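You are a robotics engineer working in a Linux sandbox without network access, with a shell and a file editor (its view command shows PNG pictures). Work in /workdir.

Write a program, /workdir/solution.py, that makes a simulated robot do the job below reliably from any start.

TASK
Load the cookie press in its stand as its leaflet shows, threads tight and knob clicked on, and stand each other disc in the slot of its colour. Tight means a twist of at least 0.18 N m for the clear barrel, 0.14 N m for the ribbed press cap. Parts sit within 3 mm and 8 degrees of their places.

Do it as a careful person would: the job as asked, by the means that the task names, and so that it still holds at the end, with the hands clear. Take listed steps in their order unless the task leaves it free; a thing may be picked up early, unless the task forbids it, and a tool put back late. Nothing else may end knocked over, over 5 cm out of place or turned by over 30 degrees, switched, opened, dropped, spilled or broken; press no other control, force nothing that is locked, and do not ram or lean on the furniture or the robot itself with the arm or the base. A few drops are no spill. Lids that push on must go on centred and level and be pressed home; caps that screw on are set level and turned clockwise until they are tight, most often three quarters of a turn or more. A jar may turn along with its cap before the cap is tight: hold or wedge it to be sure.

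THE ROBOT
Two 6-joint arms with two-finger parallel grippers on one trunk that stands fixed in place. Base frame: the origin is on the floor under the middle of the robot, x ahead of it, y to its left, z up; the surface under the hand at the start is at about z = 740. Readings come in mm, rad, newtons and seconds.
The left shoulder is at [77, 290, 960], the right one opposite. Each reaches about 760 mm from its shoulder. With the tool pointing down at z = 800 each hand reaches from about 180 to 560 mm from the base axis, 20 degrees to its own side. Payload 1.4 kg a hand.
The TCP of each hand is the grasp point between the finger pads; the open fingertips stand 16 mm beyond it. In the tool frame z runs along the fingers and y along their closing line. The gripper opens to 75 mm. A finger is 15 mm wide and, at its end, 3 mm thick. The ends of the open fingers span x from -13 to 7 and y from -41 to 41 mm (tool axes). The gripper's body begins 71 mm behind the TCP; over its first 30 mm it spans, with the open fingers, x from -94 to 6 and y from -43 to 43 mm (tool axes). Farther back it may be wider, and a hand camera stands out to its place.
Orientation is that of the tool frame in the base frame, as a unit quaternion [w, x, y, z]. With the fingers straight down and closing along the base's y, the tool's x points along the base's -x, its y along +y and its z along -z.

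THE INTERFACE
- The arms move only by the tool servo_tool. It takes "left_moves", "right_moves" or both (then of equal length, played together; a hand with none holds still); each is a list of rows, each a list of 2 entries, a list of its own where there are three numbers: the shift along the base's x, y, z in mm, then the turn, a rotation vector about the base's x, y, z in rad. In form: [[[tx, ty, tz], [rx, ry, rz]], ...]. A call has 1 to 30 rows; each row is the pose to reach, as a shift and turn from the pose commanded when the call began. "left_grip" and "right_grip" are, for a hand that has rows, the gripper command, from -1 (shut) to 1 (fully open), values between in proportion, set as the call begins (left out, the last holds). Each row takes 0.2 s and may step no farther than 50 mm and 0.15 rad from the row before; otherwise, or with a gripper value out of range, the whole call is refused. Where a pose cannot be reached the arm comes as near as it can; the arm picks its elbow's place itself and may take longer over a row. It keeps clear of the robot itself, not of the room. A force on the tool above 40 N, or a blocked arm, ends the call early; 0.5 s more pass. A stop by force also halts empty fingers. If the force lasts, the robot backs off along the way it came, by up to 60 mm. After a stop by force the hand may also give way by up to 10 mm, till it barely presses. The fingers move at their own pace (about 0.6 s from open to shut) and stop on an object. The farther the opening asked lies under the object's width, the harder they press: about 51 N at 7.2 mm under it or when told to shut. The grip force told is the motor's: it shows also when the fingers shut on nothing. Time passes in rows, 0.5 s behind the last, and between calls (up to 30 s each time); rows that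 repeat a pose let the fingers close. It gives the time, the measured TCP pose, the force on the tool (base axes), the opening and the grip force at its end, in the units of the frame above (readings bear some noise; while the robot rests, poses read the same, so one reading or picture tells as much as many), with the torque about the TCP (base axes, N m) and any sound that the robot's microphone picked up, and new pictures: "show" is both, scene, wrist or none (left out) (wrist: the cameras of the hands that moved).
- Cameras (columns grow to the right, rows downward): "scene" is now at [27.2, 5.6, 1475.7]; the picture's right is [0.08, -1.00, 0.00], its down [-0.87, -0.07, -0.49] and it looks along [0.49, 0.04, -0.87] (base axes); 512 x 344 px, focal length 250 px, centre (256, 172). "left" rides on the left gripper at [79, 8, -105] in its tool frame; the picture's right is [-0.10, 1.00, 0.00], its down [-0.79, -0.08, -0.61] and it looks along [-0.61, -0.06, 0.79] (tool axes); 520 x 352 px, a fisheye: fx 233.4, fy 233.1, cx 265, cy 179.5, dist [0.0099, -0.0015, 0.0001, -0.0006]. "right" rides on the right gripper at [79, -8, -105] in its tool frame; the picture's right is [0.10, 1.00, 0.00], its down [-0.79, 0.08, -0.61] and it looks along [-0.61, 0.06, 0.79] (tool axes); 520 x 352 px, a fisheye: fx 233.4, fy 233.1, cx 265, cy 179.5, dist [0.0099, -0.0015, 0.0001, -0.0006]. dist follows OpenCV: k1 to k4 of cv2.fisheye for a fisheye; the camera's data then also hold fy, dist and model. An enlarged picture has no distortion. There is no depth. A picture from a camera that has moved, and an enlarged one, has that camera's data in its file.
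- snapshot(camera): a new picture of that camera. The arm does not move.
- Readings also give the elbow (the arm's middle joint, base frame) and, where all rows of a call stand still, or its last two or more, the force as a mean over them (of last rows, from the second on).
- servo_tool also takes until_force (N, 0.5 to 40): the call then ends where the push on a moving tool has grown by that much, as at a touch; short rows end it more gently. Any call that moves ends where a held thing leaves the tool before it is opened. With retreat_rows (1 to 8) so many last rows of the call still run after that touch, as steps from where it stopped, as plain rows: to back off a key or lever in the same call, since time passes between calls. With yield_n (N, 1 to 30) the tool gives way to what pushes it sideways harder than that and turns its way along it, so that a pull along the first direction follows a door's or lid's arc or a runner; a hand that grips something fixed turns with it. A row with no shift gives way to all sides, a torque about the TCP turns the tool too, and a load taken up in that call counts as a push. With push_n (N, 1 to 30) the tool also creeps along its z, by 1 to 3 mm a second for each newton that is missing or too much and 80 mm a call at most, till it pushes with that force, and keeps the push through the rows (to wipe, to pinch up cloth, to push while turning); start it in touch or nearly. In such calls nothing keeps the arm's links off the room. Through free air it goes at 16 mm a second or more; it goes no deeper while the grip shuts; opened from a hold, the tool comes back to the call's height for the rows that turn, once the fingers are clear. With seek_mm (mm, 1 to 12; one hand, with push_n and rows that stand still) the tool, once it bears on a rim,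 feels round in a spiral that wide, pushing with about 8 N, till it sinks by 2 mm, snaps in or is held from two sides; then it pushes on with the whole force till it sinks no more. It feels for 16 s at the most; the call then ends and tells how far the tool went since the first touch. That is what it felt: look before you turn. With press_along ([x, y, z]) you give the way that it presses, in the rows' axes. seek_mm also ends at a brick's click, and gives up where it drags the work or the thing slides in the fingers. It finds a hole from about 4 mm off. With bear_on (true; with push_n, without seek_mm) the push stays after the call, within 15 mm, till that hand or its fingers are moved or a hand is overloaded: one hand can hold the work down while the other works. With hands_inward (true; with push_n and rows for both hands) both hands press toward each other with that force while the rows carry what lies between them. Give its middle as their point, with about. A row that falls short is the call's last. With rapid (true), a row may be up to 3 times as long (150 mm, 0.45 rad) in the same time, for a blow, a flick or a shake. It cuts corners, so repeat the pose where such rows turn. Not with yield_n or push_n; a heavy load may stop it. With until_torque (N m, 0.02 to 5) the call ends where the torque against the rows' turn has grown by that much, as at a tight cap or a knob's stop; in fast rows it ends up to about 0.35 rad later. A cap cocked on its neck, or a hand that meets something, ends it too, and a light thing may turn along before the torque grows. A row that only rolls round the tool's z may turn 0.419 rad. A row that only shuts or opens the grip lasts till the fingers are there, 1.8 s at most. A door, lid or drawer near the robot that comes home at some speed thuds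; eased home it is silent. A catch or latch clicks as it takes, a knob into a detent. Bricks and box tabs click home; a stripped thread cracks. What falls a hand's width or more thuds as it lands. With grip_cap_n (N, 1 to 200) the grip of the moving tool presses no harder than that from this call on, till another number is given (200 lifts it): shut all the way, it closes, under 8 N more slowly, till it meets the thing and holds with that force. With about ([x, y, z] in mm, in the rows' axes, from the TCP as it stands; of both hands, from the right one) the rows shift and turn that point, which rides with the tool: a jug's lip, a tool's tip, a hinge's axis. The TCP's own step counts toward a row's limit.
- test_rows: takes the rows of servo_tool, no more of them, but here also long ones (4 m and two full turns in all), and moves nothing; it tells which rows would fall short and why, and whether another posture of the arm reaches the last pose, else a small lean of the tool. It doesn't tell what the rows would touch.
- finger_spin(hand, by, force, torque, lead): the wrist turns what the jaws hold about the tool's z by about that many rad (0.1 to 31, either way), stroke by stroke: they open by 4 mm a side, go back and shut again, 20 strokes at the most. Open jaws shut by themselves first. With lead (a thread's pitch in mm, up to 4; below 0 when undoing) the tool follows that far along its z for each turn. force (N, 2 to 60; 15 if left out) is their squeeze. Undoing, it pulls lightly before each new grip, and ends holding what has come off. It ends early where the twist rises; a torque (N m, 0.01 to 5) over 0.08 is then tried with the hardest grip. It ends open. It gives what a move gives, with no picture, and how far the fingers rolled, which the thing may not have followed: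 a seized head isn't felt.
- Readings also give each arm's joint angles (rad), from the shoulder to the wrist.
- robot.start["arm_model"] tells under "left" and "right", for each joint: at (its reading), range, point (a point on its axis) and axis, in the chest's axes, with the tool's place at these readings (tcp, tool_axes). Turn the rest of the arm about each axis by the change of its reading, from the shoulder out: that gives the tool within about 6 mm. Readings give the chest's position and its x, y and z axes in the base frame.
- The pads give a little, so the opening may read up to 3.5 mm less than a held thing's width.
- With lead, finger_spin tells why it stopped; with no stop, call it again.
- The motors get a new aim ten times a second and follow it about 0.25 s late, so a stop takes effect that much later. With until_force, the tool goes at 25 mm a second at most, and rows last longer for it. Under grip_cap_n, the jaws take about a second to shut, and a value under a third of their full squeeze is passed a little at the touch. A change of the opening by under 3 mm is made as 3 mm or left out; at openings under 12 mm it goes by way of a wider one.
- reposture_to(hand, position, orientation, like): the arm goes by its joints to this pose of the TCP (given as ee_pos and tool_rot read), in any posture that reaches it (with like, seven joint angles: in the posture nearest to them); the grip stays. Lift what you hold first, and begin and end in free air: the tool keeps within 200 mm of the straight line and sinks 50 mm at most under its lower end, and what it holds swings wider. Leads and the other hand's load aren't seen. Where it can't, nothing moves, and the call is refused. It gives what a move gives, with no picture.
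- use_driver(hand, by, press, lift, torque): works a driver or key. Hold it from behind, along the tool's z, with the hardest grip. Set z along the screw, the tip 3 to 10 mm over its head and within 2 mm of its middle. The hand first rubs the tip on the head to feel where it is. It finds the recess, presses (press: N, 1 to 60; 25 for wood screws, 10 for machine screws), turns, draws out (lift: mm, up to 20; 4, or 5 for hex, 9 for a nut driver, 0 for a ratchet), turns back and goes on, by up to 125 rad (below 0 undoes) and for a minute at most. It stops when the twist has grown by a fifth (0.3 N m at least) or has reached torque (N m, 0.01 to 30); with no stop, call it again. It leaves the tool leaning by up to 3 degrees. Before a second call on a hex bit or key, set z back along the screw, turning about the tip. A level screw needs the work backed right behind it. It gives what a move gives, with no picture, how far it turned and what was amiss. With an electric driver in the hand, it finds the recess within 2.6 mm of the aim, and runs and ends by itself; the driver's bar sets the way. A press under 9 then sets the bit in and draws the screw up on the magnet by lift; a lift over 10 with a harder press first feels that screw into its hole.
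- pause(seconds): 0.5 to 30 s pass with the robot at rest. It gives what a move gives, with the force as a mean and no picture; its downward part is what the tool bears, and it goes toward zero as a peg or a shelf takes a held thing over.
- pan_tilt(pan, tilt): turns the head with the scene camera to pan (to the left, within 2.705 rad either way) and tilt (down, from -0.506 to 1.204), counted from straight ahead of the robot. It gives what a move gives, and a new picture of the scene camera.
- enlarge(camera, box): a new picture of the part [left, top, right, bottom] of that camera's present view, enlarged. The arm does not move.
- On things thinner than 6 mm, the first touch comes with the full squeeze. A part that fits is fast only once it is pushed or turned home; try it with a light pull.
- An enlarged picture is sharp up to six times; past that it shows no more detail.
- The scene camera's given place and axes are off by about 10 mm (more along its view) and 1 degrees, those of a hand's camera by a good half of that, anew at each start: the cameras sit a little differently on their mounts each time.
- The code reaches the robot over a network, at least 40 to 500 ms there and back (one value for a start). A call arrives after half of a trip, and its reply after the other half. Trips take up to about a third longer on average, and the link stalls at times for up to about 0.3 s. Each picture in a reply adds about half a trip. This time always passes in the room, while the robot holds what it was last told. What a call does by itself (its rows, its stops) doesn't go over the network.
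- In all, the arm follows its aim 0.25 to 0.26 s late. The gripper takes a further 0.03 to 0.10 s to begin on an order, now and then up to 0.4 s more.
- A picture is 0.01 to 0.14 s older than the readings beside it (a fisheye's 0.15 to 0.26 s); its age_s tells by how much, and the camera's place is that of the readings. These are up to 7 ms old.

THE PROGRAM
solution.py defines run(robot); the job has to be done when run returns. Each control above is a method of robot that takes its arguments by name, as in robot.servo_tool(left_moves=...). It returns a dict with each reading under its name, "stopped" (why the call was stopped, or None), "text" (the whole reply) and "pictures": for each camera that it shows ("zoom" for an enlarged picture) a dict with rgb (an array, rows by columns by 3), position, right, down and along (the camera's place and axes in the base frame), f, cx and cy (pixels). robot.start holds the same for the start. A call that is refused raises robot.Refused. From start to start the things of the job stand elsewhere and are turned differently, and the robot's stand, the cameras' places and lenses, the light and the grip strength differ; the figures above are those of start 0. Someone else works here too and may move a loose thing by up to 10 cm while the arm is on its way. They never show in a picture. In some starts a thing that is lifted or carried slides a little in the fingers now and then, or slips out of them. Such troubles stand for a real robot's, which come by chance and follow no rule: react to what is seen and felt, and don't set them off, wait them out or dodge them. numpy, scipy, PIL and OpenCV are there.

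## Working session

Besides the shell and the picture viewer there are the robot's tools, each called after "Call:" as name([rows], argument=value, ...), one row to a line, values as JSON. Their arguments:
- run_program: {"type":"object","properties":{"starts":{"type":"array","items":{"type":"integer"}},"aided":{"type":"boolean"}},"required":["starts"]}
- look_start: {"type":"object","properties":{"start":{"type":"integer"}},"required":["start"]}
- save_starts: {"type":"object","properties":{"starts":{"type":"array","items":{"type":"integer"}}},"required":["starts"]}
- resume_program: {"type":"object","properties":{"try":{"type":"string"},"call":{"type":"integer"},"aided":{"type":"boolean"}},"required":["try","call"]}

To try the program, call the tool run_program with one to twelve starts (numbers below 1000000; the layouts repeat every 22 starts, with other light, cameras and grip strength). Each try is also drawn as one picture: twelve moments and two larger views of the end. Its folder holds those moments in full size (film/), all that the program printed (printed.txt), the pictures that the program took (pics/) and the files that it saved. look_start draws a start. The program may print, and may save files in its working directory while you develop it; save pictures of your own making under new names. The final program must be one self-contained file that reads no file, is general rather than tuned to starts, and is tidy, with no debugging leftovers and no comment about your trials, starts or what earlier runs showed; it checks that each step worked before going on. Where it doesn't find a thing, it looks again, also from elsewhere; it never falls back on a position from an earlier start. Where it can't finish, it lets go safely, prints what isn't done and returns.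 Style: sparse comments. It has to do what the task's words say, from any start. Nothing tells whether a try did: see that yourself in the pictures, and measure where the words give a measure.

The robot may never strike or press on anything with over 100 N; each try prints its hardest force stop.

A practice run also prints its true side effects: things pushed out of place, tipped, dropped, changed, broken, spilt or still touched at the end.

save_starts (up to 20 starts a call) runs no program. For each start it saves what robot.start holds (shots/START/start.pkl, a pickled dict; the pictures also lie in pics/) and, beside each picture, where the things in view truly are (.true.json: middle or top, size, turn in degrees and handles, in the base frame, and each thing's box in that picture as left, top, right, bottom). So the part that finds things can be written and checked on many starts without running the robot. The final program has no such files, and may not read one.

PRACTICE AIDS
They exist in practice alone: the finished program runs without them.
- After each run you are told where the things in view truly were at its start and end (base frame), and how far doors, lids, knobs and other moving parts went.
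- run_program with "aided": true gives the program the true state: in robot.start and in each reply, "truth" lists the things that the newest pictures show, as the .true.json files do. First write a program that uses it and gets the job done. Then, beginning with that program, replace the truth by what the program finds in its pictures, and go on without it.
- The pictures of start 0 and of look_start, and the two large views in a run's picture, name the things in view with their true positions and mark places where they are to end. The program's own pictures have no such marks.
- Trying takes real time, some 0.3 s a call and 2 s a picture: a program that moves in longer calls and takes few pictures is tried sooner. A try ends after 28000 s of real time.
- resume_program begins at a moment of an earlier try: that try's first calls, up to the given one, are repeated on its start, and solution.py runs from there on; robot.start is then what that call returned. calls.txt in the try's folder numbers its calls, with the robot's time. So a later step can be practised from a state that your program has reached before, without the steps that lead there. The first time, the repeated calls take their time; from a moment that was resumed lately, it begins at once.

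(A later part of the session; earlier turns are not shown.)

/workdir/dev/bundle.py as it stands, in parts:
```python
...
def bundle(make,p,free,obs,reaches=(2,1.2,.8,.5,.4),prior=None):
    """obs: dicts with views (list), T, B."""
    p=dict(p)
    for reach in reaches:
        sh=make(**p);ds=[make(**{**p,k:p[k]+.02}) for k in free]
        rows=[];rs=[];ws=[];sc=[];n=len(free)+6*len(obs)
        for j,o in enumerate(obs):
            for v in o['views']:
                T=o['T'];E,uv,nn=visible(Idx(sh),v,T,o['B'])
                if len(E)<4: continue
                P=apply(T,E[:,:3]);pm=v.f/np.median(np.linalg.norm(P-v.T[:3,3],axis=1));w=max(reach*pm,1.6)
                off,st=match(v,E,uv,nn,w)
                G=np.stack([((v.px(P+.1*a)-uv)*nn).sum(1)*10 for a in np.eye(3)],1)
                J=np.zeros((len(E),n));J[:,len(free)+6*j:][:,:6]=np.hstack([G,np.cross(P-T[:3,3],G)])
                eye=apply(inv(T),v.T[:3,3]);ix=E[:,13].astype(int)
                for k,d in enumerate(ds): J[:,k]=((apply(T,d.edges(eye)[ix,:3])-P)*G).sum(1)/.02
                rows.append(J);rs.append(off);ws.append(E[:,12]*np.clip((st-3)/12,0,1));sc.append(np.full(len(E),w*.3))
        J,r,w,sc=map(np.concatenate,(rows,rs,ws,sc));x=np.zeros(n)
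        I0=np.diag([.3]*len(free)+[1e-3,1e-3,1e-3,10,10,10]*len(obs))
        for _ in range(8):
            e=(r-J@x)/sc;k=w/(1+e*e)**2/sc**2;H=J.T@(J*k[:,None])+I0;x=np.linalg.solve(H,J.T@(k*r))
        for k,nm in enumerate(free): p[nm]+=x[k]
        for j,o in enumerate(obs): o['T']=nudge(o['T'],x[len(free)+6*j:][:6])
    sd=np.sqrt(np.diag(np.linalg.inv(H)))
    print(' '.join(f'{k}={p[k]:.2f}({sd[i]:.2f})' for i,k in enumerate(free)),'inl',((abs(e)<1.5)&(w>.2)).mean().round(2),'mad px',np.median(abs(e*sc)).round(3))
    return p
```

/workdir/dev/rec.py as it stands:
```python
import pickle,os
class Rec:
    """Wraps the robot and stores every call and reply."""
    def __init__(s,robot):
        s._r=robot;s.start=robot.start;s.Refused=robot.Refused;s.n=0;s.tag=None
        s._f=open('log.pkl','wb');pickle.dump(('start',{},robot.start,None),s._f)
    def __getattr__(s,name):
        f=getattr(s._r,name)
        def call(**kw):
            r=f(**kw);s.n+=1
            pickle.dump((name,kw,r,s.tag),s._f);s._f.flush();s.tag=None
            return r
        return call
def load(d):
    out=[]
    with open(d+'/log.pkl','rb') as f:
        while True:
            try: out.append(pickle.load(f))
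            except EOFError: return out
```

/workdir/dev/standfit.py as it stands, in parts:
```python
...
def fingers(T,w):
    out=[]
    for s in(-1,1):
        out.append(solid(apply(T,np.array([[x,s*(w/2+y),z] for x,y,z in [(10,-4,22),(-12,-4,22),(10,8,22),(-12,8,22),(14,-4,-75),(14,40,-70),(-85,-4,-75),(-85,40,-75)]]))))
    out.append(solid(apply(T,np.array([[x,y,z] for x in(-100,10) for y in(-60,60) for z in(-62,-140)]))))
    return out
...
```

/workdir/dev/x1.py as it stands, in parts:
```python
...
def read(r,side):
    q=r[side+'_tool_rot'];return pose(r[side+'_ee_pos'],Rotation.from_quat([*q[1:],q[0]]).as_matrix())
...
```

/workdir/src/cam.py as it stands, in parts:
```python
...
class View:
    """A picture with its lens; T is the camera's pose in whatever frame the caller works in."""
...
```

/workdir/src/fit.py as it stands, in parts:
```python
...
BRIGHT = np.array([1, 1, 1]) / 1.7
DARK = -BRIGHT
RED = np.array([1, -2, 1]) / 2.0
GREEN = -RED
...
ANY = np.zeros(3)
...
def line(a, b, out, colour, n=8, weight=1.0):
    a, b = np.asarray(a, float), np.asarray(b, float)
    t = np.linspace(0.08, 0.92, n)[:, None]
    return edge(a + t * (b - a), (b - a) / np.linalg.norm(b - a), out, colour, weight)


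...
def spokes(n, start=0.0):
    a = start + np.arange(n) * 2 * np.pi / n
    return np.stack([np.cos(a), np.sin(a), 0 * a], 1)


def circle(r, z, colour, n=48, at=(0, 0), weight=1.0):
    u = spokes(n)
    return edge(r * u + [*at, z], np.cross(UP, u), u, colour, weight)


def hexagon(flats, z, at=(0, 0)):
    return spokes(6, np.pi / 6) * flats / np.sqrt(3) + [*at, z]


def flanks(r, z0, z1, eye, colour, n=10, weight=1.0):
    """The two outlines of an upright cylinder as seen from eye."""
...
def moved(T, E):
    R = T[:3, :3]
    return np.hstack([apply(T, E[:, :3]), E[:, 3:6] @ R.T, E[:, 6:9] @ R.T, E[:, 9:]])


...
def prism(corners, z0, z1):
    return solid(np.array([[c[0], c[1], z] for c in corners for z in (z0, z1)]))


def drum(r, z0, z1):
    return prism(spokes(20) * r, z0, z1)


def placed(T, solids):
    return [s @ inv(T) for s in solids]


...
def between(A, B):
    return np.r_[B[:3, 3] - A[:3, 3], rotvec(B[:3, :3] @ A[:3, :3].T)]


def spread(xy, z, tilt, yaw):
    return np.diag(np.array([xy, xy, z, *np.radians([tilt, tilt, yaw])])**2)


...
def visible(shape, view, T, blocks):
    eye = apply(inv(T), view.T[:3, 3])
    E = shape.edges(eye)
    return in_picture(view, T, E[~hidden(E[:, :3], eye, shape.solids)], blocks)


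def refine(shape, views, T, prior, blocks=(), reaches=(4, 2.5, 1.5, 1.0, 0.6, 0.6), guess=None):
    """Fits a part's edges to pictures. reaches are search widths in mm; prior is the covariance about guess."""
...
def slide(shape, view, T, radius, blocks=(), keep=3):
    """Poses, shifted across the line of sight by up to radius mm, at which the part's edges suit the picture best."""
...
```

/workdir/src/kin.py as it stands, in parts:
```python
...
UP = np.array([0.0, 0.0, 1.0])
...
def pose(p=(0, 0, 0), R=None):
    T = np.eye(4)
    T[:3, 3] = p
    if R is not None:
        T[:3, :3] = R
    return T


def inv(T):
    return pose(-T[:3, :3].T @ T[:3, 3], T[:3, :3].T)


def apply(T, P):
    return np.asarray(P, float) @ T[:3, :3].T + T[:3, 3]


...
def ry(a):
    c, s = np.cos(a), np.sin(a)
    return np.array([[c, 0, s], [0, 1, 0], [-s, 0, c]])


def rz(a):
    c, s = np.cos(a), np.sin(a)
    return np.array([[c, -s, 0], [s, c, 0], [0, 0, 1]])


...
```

View /tmp/a.png

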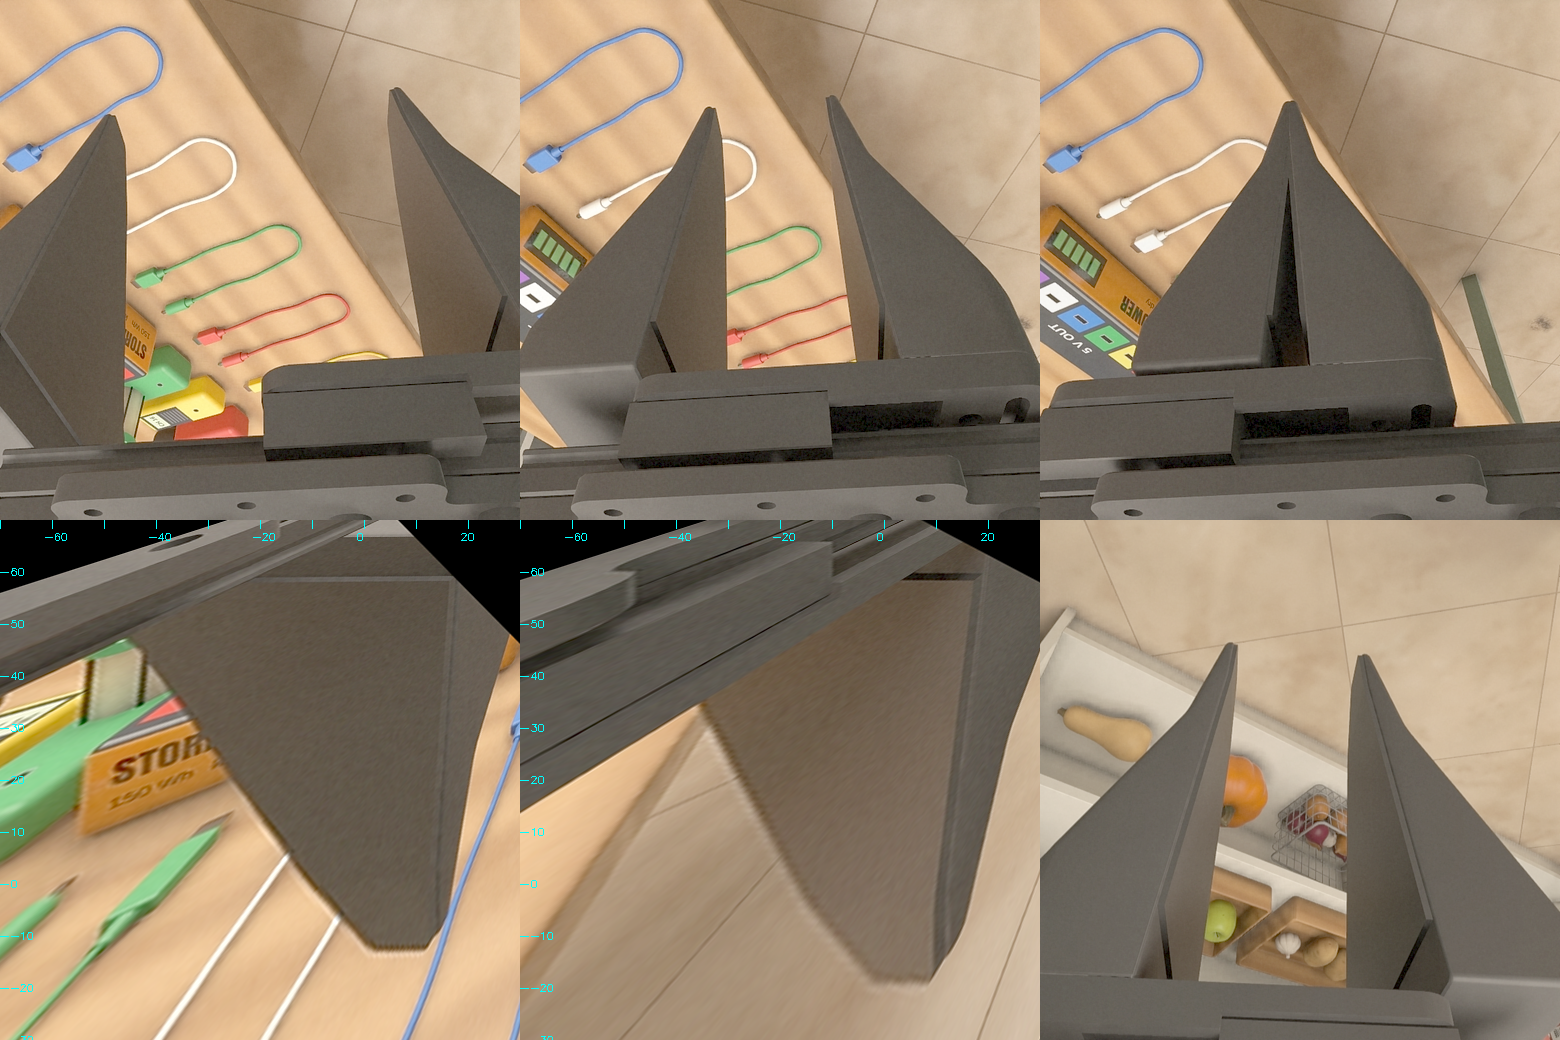

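```bash
cd /workdir; cat > src/shape.py <<'E'
from fit import *

BLUE = np.array([-0.3, 0, 1.2])
OLIVE = np.array([-1.4, 2.2, -0.8])


class Shape:
    """Edges and hiding solids of a part, about its upright z axis with the origin in its foot."""

    def __init__(self):
        self.fixed, self.creases, self.walls, self.solids = [], [], [], []

    def crease(self, E, n1, n2, inner=BRIGHT, weight=0.6):
        """An edge between two faces: an outline where only one is seen, a fold where both are."""
        faces = [np.broadcast_to(np.asarray(n, float), (len(E), 3)) for n in (n1, n2)]
        self.creases.append((E, *faces, inner, weight))

    def rim(self, r, z, colour, side=(1, 0), top=(0, 1), inner=BRIGHT, weight=0.6, n=48):
        u = spokes(n)
        self.crease(circle(r, z, colour, n), u * side[0] + UP * side[1], u * top[0] + UP * top[1], inner, weight)

    def edges(self, eye):
        rows = list(self.fixed) + [flanks(r, z0, z1, eye, c, n) for r, z0, z1, c, n in self.walls]
        for E, n1, n2, inner, weight in self.creases:
            E = E.copy()
            a, b = (((eye - E[:, :3]) * n).sum(1) > 0 for n in (n1, n2))
            E[a != b, 6:9] = (n1 + n2)[a != b]
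            E[a & b, 6:9] = (n1 - n2)[a & b]
            E[a & b, 9:12] = inner
            E[:, 12] *= np.where(a & b, weight, a | b)
            rows.append(E)
        return np.vstack(rows)

    def add(self, other, T):
        """A copy of this shape together with another that stands upright at T."""
        return Group([(self, np.eye(4)), (other, T)])


class Group:
    def __init__(self, members):
        self.members = members
        self.solids = [s for shape, T in members for s in placed(T, shape.solids)]

    def edges(self, eye):
        return np.vstack([moved(T, shape.edges(apply(inv(T), eye))) for shape, T in self.members])


def box_sides(shape, corners, z0, z1, colour, n, inner=BRIGHT, weight=0.6, foot=0.5):
    c = np.asarray(corners, float)[:, :2]
    c = np.c_[c, np.zeros(len(c))]
    normals = np.cross(np.roll(c, -1, 0) - c, UP)
    normals /= np.linalg.norm(normals, axis=1, keepdims=True)
    for i, (a, b) in enumerate(zip(c, np.roll(c, -1, 0))):
        shape.crease(line(a + z1 * UP, b + z1 * UP, normals[i], colour, n), normals[i], UP, inner, weight)
        if foot:
            shape.crease(line(a + z0 * UP, b + z0 * UP, normals[i], colour, n, foot), normals[i], -UP, inner, weight)
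            shape.crease(line(a + z0 * UP, a + z1 * UP, normals[i], colour, 4), normals[i], normals[i - 1], ANY, 0.3)


def ring_shape(flats=56.5, h=21., bore=24.5, ledge=8., hole=20.):
    s = Shape()
    box_sides(s, hexagon(flats, 0), 0, h, RED, 8, weight=1.0)
    u = spokes(48)
    s.crease(circle(bore, h, ANY), -u, UP, BRIGHT, 1.0)
    s.fixed.append(circle(hole, ledge, ANY, 24, weight=0.3))
    a, b = spokes(12, np.pi / 6), spokes(12, np.pi / 3)
    outer = np.where(np.arange(12) % 2, flats / 2, flats / np.sqrt(3))[:, None] * a * 0.985
    inner = a * (bore + 1.2)
    s.solids = [prism([outer[i - 1], outer[i], inner[i], inner[i - 1]], 0.3, h - 0.3) for i in range(12)]
    return s


def disc_shape(colour, r=24., h=3., c=0.6):
    s = Shape()
    s.rim(r - c, h, colour, (1, 1), weight=0.4)
    s.rim(r, h - c, colour, (1, 0), (1, 1), weight=0)
    s.rim(r, c, colour, (1, 0), (1, -1), weight=0)
    s.rim(r - c, 0, colour, (1, -1), (0, -1), weight=0)
    return s


def cap_shape(r=28.5, h=17., c=2., hole=6.):
    s = Shape()
    s.rim(r - c, h, RED, (1, 1), inner=ANY, weight=0.4)
    s.rim(r, h - c, RED, (1, 0), (1, 1))
    s.rim(r, 0, RED, (1, 0), (0, -1), ANY)
    s.walls.append((r, 0, h - c, RED, 4))
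    s.fixed.append(circle(hole, h, -RED, 16))
    s.solids = [drum(r - 2.5, 0.3, h - 0.5)]
    return s


def knob_shape(r=19., z0=14., z1=23., h=28., stem=13.):
    s = Shape()
    s.rim(r, z1, DARK, (1, 0), (0.45, 1), weight=0.7)
    s.rim(r, z0, DARK, (1, 0), (0, -1), ANY)
    s.rim(stem, 0, DARK, (1, 0), (0, -1), ANY, n=32)
    s.walls += [(r, z0, z1, DARK, 4), (stem, 0, z0, DARK, 5)]
    s.solids = [drum(r - 0.4, z0 + 0.3, z1 - 0.3)]
    return s


def dough_shape(r=19.5, h=50., c=2.):
    s = Shape()
    s.rim(r - c, h, OLIVE, (1, 1), weight=0.7)
    s.rim(r, h - c, OLIVE, (1, 0), (1, 1), weight=0.2)
    s.rim(r, c, OLIVE, (1, 0), (1, -1), weight=0)
    s.rim(r - c, 0, OLIVE, (1, -1), (0, -1), ANY)
    s.walls.append((r, c, h - c, OLIVE, 14))
    return s


def piston_shape(r=20., foot=8., rod=5., neck=68., tip=3.5, h=78.):
    s = Shape()
    s.rim(r, foot, BLUE, weight=0.5)
    s.rim(r, 0, BLUE, (1, 0), (0, -1), ANY)
    s.walls += [(r, 0, foot, BLUE, 3), (rod, foot, neck, ANY, 16), (tip, neck + 1, h - 1, ANY, 5)]
    s.rim(rod, neck, ANY, (1, 0), (1, 1), ANY, n=16)
    s.rim(tip, h - 1, ANY, (1, 0), (1, 1), ANY, n=16)
    s.solids = [drum(rod - 0.2, foot, neck - 0.3), drum(tip - 0.2, neck, h - 1.3)]
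    return s


def barrel_shape(r=23.5, bore=20.7, h=95., a=5., b=8.5):
    s = Shape()
    s.rim(r, h, BLUE, inner=ANY, weight=0.4)
    s.rim(r, 0, BLUE, (1, 0), (0, -1), ANY, 0.4)
    s.fixed += [circle(bore, z, ANY, 32, weight=0.4) for z in (0, h)]
    s.walls += [(r, 10, h - 10, BLUE, 18), (bore, 10, h - 10, BLUE, 10)]
    return s


def finger_shape(width, xf=5., xb=-6., zt=16., x1=-19., z1=0., x2=-42., z2=-35., toe=0., t0=2.5, x3=7., z3=-3., t3=5.,
                 x4=10., t4=22., gap=0.):
    s = Shape()
    for k in (-1, 1):
        def at(x, t, z):
            return [x, k * (width / 2 + gap + t + toe * (zt - z) / 60), z]
        s.fixed += [line(at(xb, 0, zt), at(x1, 0, z1), [-1, 0, 1], DARK, 10),
                    line(at(x1, 0, z1), at(x2, 0, z2), [-1, 0, 1], DARK, 10),
                    line(at(xf, 0, zt), at(xb, 0, zt), [0, 0, 1], DARK, 6),
                    line(at(xf, 0, zt), at(xf, t0, zt), [0, 0, 1], DARK, 3),
                    line(at(xf, t0, zt), at(x3, t3, z3), [0, k, 0], DARK, 10),
                    line(at(x3, t3, z3), at(x4, t4, -35), [0, k, 0], DARK, 10)]
    return s
E
python3 - <<'E'
import re
p='/workdir/src/fit.py';s=open(p).read()
s=s.replace("""    E = shape.edges(eye)
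    return""","""    E = shape.edges(eye)
    E = E[E[:, 12] > 0]
    return""");open(p,'w').write(s)
p='/workdir/dev/bundle.py';s=open(p).read()
s=s.replace("sh=make(**p);ds=[make(**{**p,k:p[k]+.02}) for k in free]","cache={}")
s=s.replace("                T=o['T'];","""                a=getattr(v,'args',())
                if a not in cache: cache[a]=make(*a,**p),[make(*a,**{**p,k:p[k]+.02}) for k in free]
                sh,ds=cache[a]
                T=o['T'];""")
s=s.replace("I0=np.diag([.3]*len(free)+[1e-3,1e-3,1e-3,10,10,10]*len(obs))","I0=np.diag([.3]*len(free)+list(prior if prior is not None else [1e-3,1e-3,1e-3,10,10,10])*len(obs));x0=np.r_[np.zeros(len(free)),np.concatenate([between(o['T'],o.get('T0',o['T'])) for o in obs])]")
s=s.replace("x=np.linalg.solve(H,J.T@(k*r))","x=np.linalg.solve(H,J.T@(k*r)+I0@x0)")
s+='''
import inspect
def defaults(f): return {k:v.default for k,v in inspect.signature(f).parameters.items() if v.default is not inspect._empty}
def draw(v,shape,T,blocks=(),im=None,k=1,col=(0,255,255)):
    if im is None: im=cv2.resize(v.rgb,None,fx=k,fy=k,interpolation=cv2.INTER_CUBIC)
    E,uv,n=visible(shape,v,T,blocks)
    for u in uv: cv2.circle(im,tuple(int(round(a)) for a in ((u+.5)*k-.5)*16),12,col,-1,cv2.LINE_AA,4)
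    return im
def tile(ims,cols=3,size=520,out='/tmp/a.png'):
    from PIL import Image
    rows=(len(ims)+cols-1)//cols;M=Image.new('RGB',(size*min(cols,len(ims)),size*rows))
    for i,a in enumerate(ims):
        a=Image.fromarray(a);k=size/max(a.size);M.paste(a.resize((int(a.width*k),int(a.height*k)),Image.LANCZOS),(i%cols*size,i//cols*size))
    M.save(out)
def crop(v,shape,T,blocks=(),size=520,m=15):
    E,uv,n=visible(shape,v,T,blocks)
    if len(uv)==0: return v.rgb
    c=(uv.min(0)+uv.max(0))/2;h=(uv.max(0)-uv.min(0)).max()/2+m;k=size/2/h
    im=cv2.warpAffine(v.rgb,np.array([[k,0,size/2-k*c[0]],[0,k,size/2-k*c[1]]]),(size,size),flags=cv2.INTER_CUBIC)
    for u in uv: cv2.circle(im,tuple(int(round(a)) for a in ((u-c)*k+size/2)*16),14,(0,255,255),-1,cv2.LINE_AA,4)
    return im
'''
open(p,'w').write(s)
E
cat > dev/b2.py <<'E'
from bundle import *
from shape import *
from rec import load
from x1 import read
import pickle
obs=[]
def mk(p,r,side):
    v=View(p);v.T=inv(read(r,side))@v.T;v.args=(round(r[side+'_width'],1),);return v
for s in range(22):
    st=pickle.load(open(f'../shots/{s}/start.pkl','rb'))
    for side in('left','right'): obs.append(dict(views=[mk(st['pictures'][side],st,side)],B=[]))
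L=load('../runs/008_start16');Z={'left':[],'right':[]}
for i,(n,k,r,tag) in enumerate(L):
    if tag and tag[2]=='fingers' and r[tag[0]+'_width']>20: Z[tag[0]]+=[mk(L[i+1][2]['pictures']['zoom'],r,tag[0]),mk(r['pictures'][tag[0]],r,tag[0])]
for z in Z.values():
    for v in z: v.T=z[0].T
    obs.append(dict(views=z,B=[]))
p=defaults(finger_shape)
for it in range(2):
  for o in obs:
    v=o['views'][0];sh=finger_shape(*v.args,**p);o['T0']=np.eye(4)
    c=slide(sh,v,np.eye(4),14)
    f=max((refine(sh,[v],T,spread(4,4,.5,.5),guess=np.eye(4),reaches=(5,4,3,2,1.5,1)) for _,T in c),key=lambda f:f.count);o['T']=f.T;o['s']=f.support
  p=bundle(finger_shape,p,[k for k in p if k not in('z1','z2')],obs,reaches=(3,3,2,2,1.2,.8,.5,.4),prior=[1/16]*3+[1/.008**2]*3)
X=np.array([between(np.eye(4),o['T']) for o in obs]);X[:,3:]=np.degrees(X[:,3:])
print(X.mean(0),X.std(0),np.array([o['s'] for o in obs]));print(X[-2:])
tile([crop(v,finger_shape(*v.args,**p),o['T']) for o in obs[-2:] for v in o['views'][::2]])
E
cd dev; python3 b2.py
```

```text
xf=5.01(0.47) xb=-6.01(0.48) zt=14.64(0.39) x1=-21.43(0.57) x2=-49.25(0.58) toe=2.39(0.09) t0=2.77(0.03) x3=4.96(0.48) z3=-16.13(0.41) t3=7.25(0.09) x4=10.16(0.63) t4=20.99(0.97) gap=-0.13(0.03) inl 0.77 mad px 0.184
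xf=5.01(0.47) xb=-6.03(0.48) zt=14.64(0.39) x1=-21.39(0.57) x2=-49.27(0.58) toe=2.39(0.09) t0=2.76(0.03) x3=5.02(0.48) z3=-16.50(0.41) t3=7.26(0.09) x4=10.56(0.63) t4=20.07(0.99) gap=-0.12(0.03) inl 0.76 mad px 0.187
[ 0.    0.24  0.93  0.12  0.   -0.12] [ 4.81  3.48  4.92  0.25  0.18  0.27] [ 0.8   0.83  0.46  0.83  0.76  0.76  0.8   0.8   0.81  0.44  0.45  0.81  0.8   0.83  0.79  0.84  0.79  0.83  0.47  0.74  0.82  0.44  0.78  0.84  0.79  0.82  0.86  0.83  0.82  0.81  0.85  0.83  0.83
  0.43  0.81  0.81  0.8   0.8   0.78  0.81  0.81  0.84  0.83  0.8   0.92  0.5 ]
[[  6.12  -0.8    0.22   0.28   0.51  -0.2 ]
 [  6.06  -0.5  -13.57  -0.05  -0.15   0.13]]
```

View /tmp/a.png

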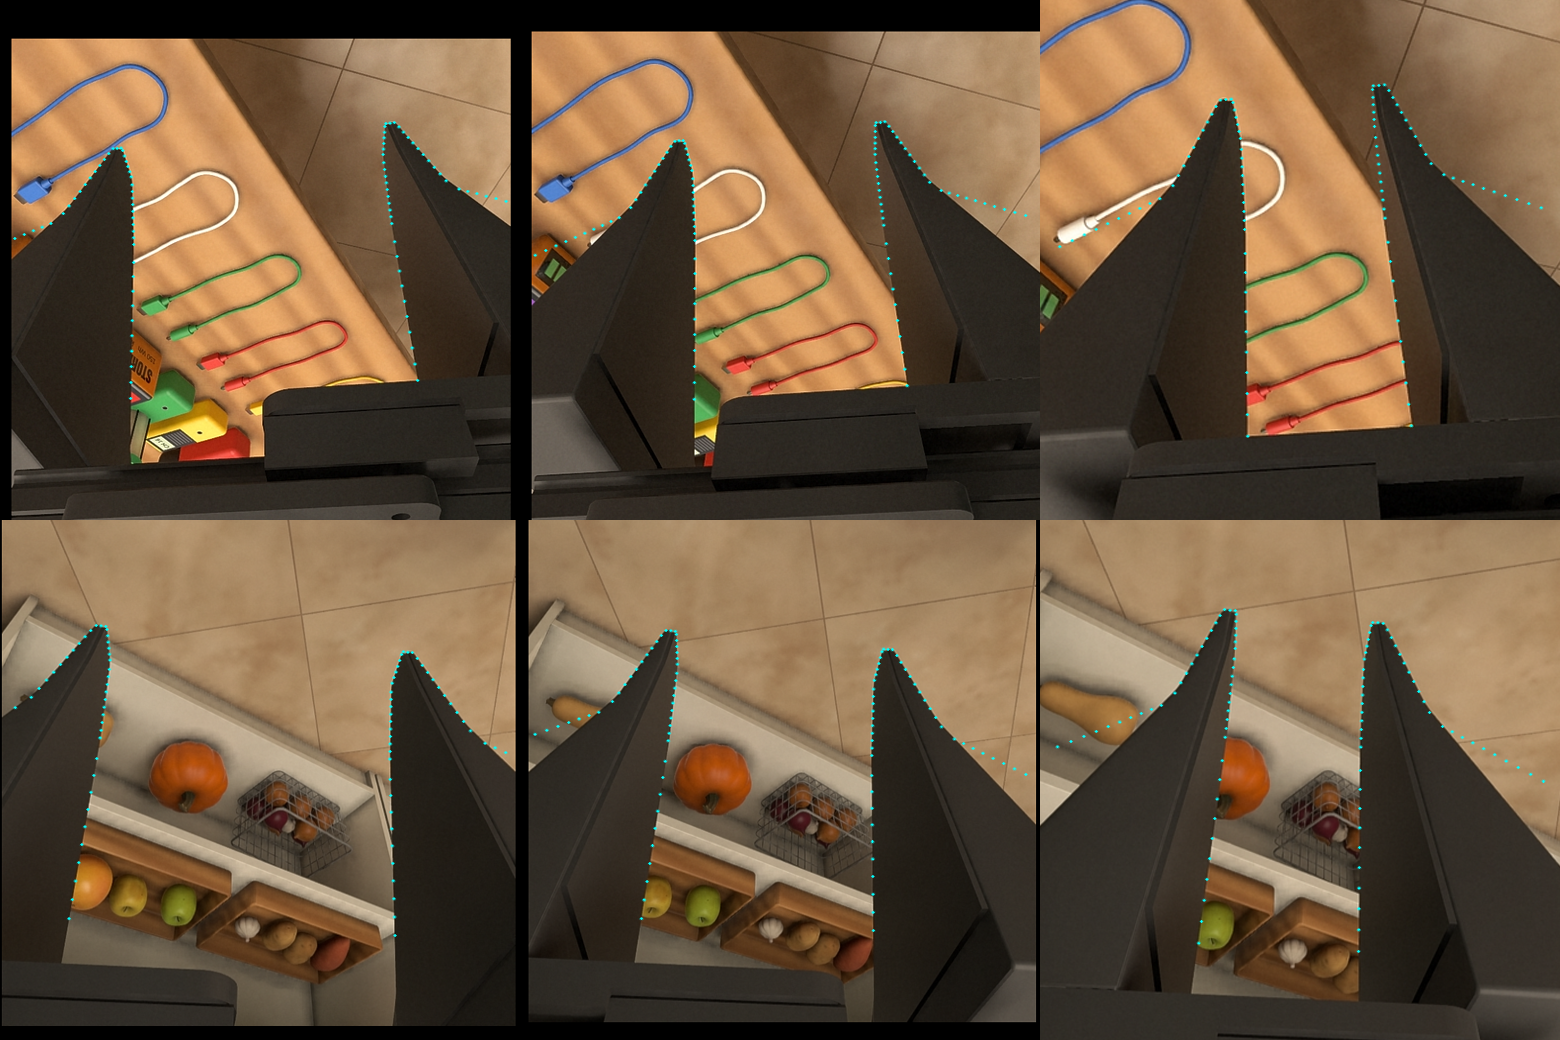

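```bash
cd /workdir; sed -i 's/xf=5., xb=-6., zt=16., x1=-19., z1=0., x2=-42., z2=-35., toe=0., t0=2.5, x3=7., z3=-3., t3=5.,/xf=5., xb=-6., zt=15.6, x1=-20.6, z1=0., x2=-48.5, z2=-35., toe=2.4, t0=2.75, x3=5., z3=-14., t3=6.8,/; s/x4=10., t4=22., gap=0./x4=5., t4=14., gap=-0.12/' src/shape.py; cd dev; python3 b2.py | head -3; cat > b3.py <<'E'
from bundle import *
from shape import *
from standfit import fingers
from rec import load
from x1 import read
L=load('../runs/008_start16')
TR={t['name']:t for n,k,r,tag in L for t in r.get('truth',[])}
def obs(name,sh):
    out=[];t=TR[name]
    T=pose([*t['centre'][:2],t['foot_top_z'][0]],rz(np.radians(t['yaw'])))
    for i,(n,k,r,tag) in enumerate(L):
        if tag and tag[2]==name:
            v=View(L[i+1][2]['pictures']['zoom']);B=fingers(read(r,tag[0]),75)
            Ts=[T]
            if 'barrel' in name: Ts=[pose(t['centre'],rz(np.radians(t['yaw']+a))@ry(np.pi/2))@pose([0,0,-47.5]) for a in(0,90)]
            c=sorted([x for T_ in Ts for x in slide(sh,v,T_,25,B)],key=lambda x:-x[0])
            f=max((refine(sh,[v],T,spread(10,10,3,3),B,(5,4,3,2,1.5,1,.6)) for _,T in c[:3]),key=lambda f:f.count)
            print(name,f.support,between(T,f.T)[:3],np.degrees(between(T,f.T)[3:]));out.append(dict(views=[v],T=f.T,B=B))
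    return out
ims=[]
for name,f,fixed,args in [('nozzle ring',ring_shape,['flats'],()),('tree disc',disc_shape,['r'],(GREEN,)),('ribbed press cap',cap_shape,['r'],()),('black palm knob',knob_shape,['r','h'],()),('chilled dough log',dough_shape,['r'],()),('press piston',piston_shape,['r'],()),('clear barrel',barrel_shape,['h','a','b'],())]:
    p=defaults(f);mk=lambda **p:f(*args,**p);O=obs(name,mk(**p))
    for _ in range(2): p=bundle(mk,p,[k for k in p if k not in fixed],O,reaches=(3,2,1.2,.8,.5,.4))
    ims+=[crop(o['views'][0],mk(**p),o['T'],o['B']) for o in O[:2 if 'barrel' in name or 'dough' in name else 1]]
tile(ims)
E
python3 b3.py
```

```text
xf=5.16(0.47) xb=-5.79(0.48) zt=14.35(0.38) x1=-20.90(0.56) x2=-48.56(0.58) toe=2.30(0.09) t0=2.82(0.03) x3=5.21(0.47) z3=-12.35(0.41) t3=6.56(0.07) x4=5.46(0.48) t4=14.96(0.21) gap=-0.12(0.03) inl 0.93 mad px 0.105
xf=5.05(0.47) xb=-5.96(0.48) zt=14.59(0.39) x1=-21.27(0.56) x2=-49.05(0.58) toe=2.34(0.09) t0=2.82(0.03) x3=5.10(0.47) z3=-12.10(0.41) t3=6.54(0.07) x4=5.32(0.49) t4=15.06(0.21) gap=-0.12(0.03) inl 0.93 mad px 0.106
[ 0.    0.19  0.86  0.14  0.   -0.12] [ 4.96  3.5   4.93  0.3   0.25  0.26] [ 0.98  0.98  0.52  1.    0.93  0.93  0.94  0.98  0.97  0.51  0.52  0.98  0.98  1.    0.96  0.98  0.95  1.    0.55  0.93  1.    0.96  0.96  0.98  0.96  1.    0.98  1.    0.96  0.99  1.    0.96  0.97
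nozzle ring 0.8581081081081081 [ 3.35 -7.34  2.6 ] [ 0.62 -3.2   0.11]
h=21.14(0.13) bore=24.65(0.04) ledge=7.11(0.34) hole=18.93(0.30) inl 0.94 mad px 0.063
h=21.14(0.13) bore=24.65(0.04) ledge=7.11(0.35) hole=18.93(0.31) inl 0.94 mad px 0.057
tree disc 0.5416666666666666 [-3.31  0.74 -1.99] [ 1.29 -0.52  0.  ]
tree disc 0.620253164556962 [ 3.09 -4.67  1.47] [-0.93 -1.73 -0.  ]
h=1.23(0.10) c=0.67(0.08) inl 0.77 mad px 0.166
h=1.23(0.10) c=0.67(0.08) inl 0.77 mad px 0.153
ribbed press cap 0.7741935483870968 [-1.67 11.17  9.38] [ 0.64 -2.56  0.01]
h=16.63(0.09) c=2.02(0.05) hole=6.33(0.06) inl 0.83 mad px 0.166
h=16.66(0.09) c=2.01(0.05) hole=6.33(0.06) inl 0.85 mad px 0.125
black palm knob 0.631578947368421 [-4.01 -1.34 12.33] [-0.04 -0.56  0.  ]
black palm knob 0.5 [ 0.93  7.03  7.09] [-1.98 -1.09 -0.  ]
z0=14.36(0.15) z1=23.43(0.15) stem=11.63(0.10) inl 0.67 mad px 0.197
z0=14.35(0.15) z1=23.40(0.15) stem=11.62(0.10) inl 0.67 mad px 0.207
chilled dough log 0.47586206896551725 [-3.74 -1.58 11.12] [-0.3   1.81 -0.  ]
chilled dough log 0.38405797101449274 [-2.26  2.09 12.06] [ 0.1  1.1  0. ]
h=49.00(0.54) c=2.46(0.08) inl 0.47 mad px 0.511
h=49.00(0.57) c=2.46(0.08) inl 0.48 mad px 0.528
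press piston 0.4338235294117647 [-0.1   8.59  6.6 ] [ 2.11 -1.    0.01]
foot=6.58(0.12) rod=6.00(0.04) neck=66.70(0.36) tip=4.02(0.05) h=77.21(0.34) inl 0.93 mad px 0.111
foot=6.60(0.12) rod=6.00(0.04) neck=66.70(0.36) tip=4.01(0.05) h=77.23(0.34) inl 0.92 mad px 0.114
clear barrel 0.6941176470588235 [ 20.97 -41.03  25.7 ] [-76.79 -46.21   0.06]
clear barrel 0.5494505494505495 [ 28.49 -46.1   26.91] [-77.43 -47.39   0.74]
r=24.18(0.03) bore=21.13(0.04) inl 0.7 mad px 0.194
r=24.18(0.03) bore=21.13(0.04) inl 0.68 mad px 0.19
```

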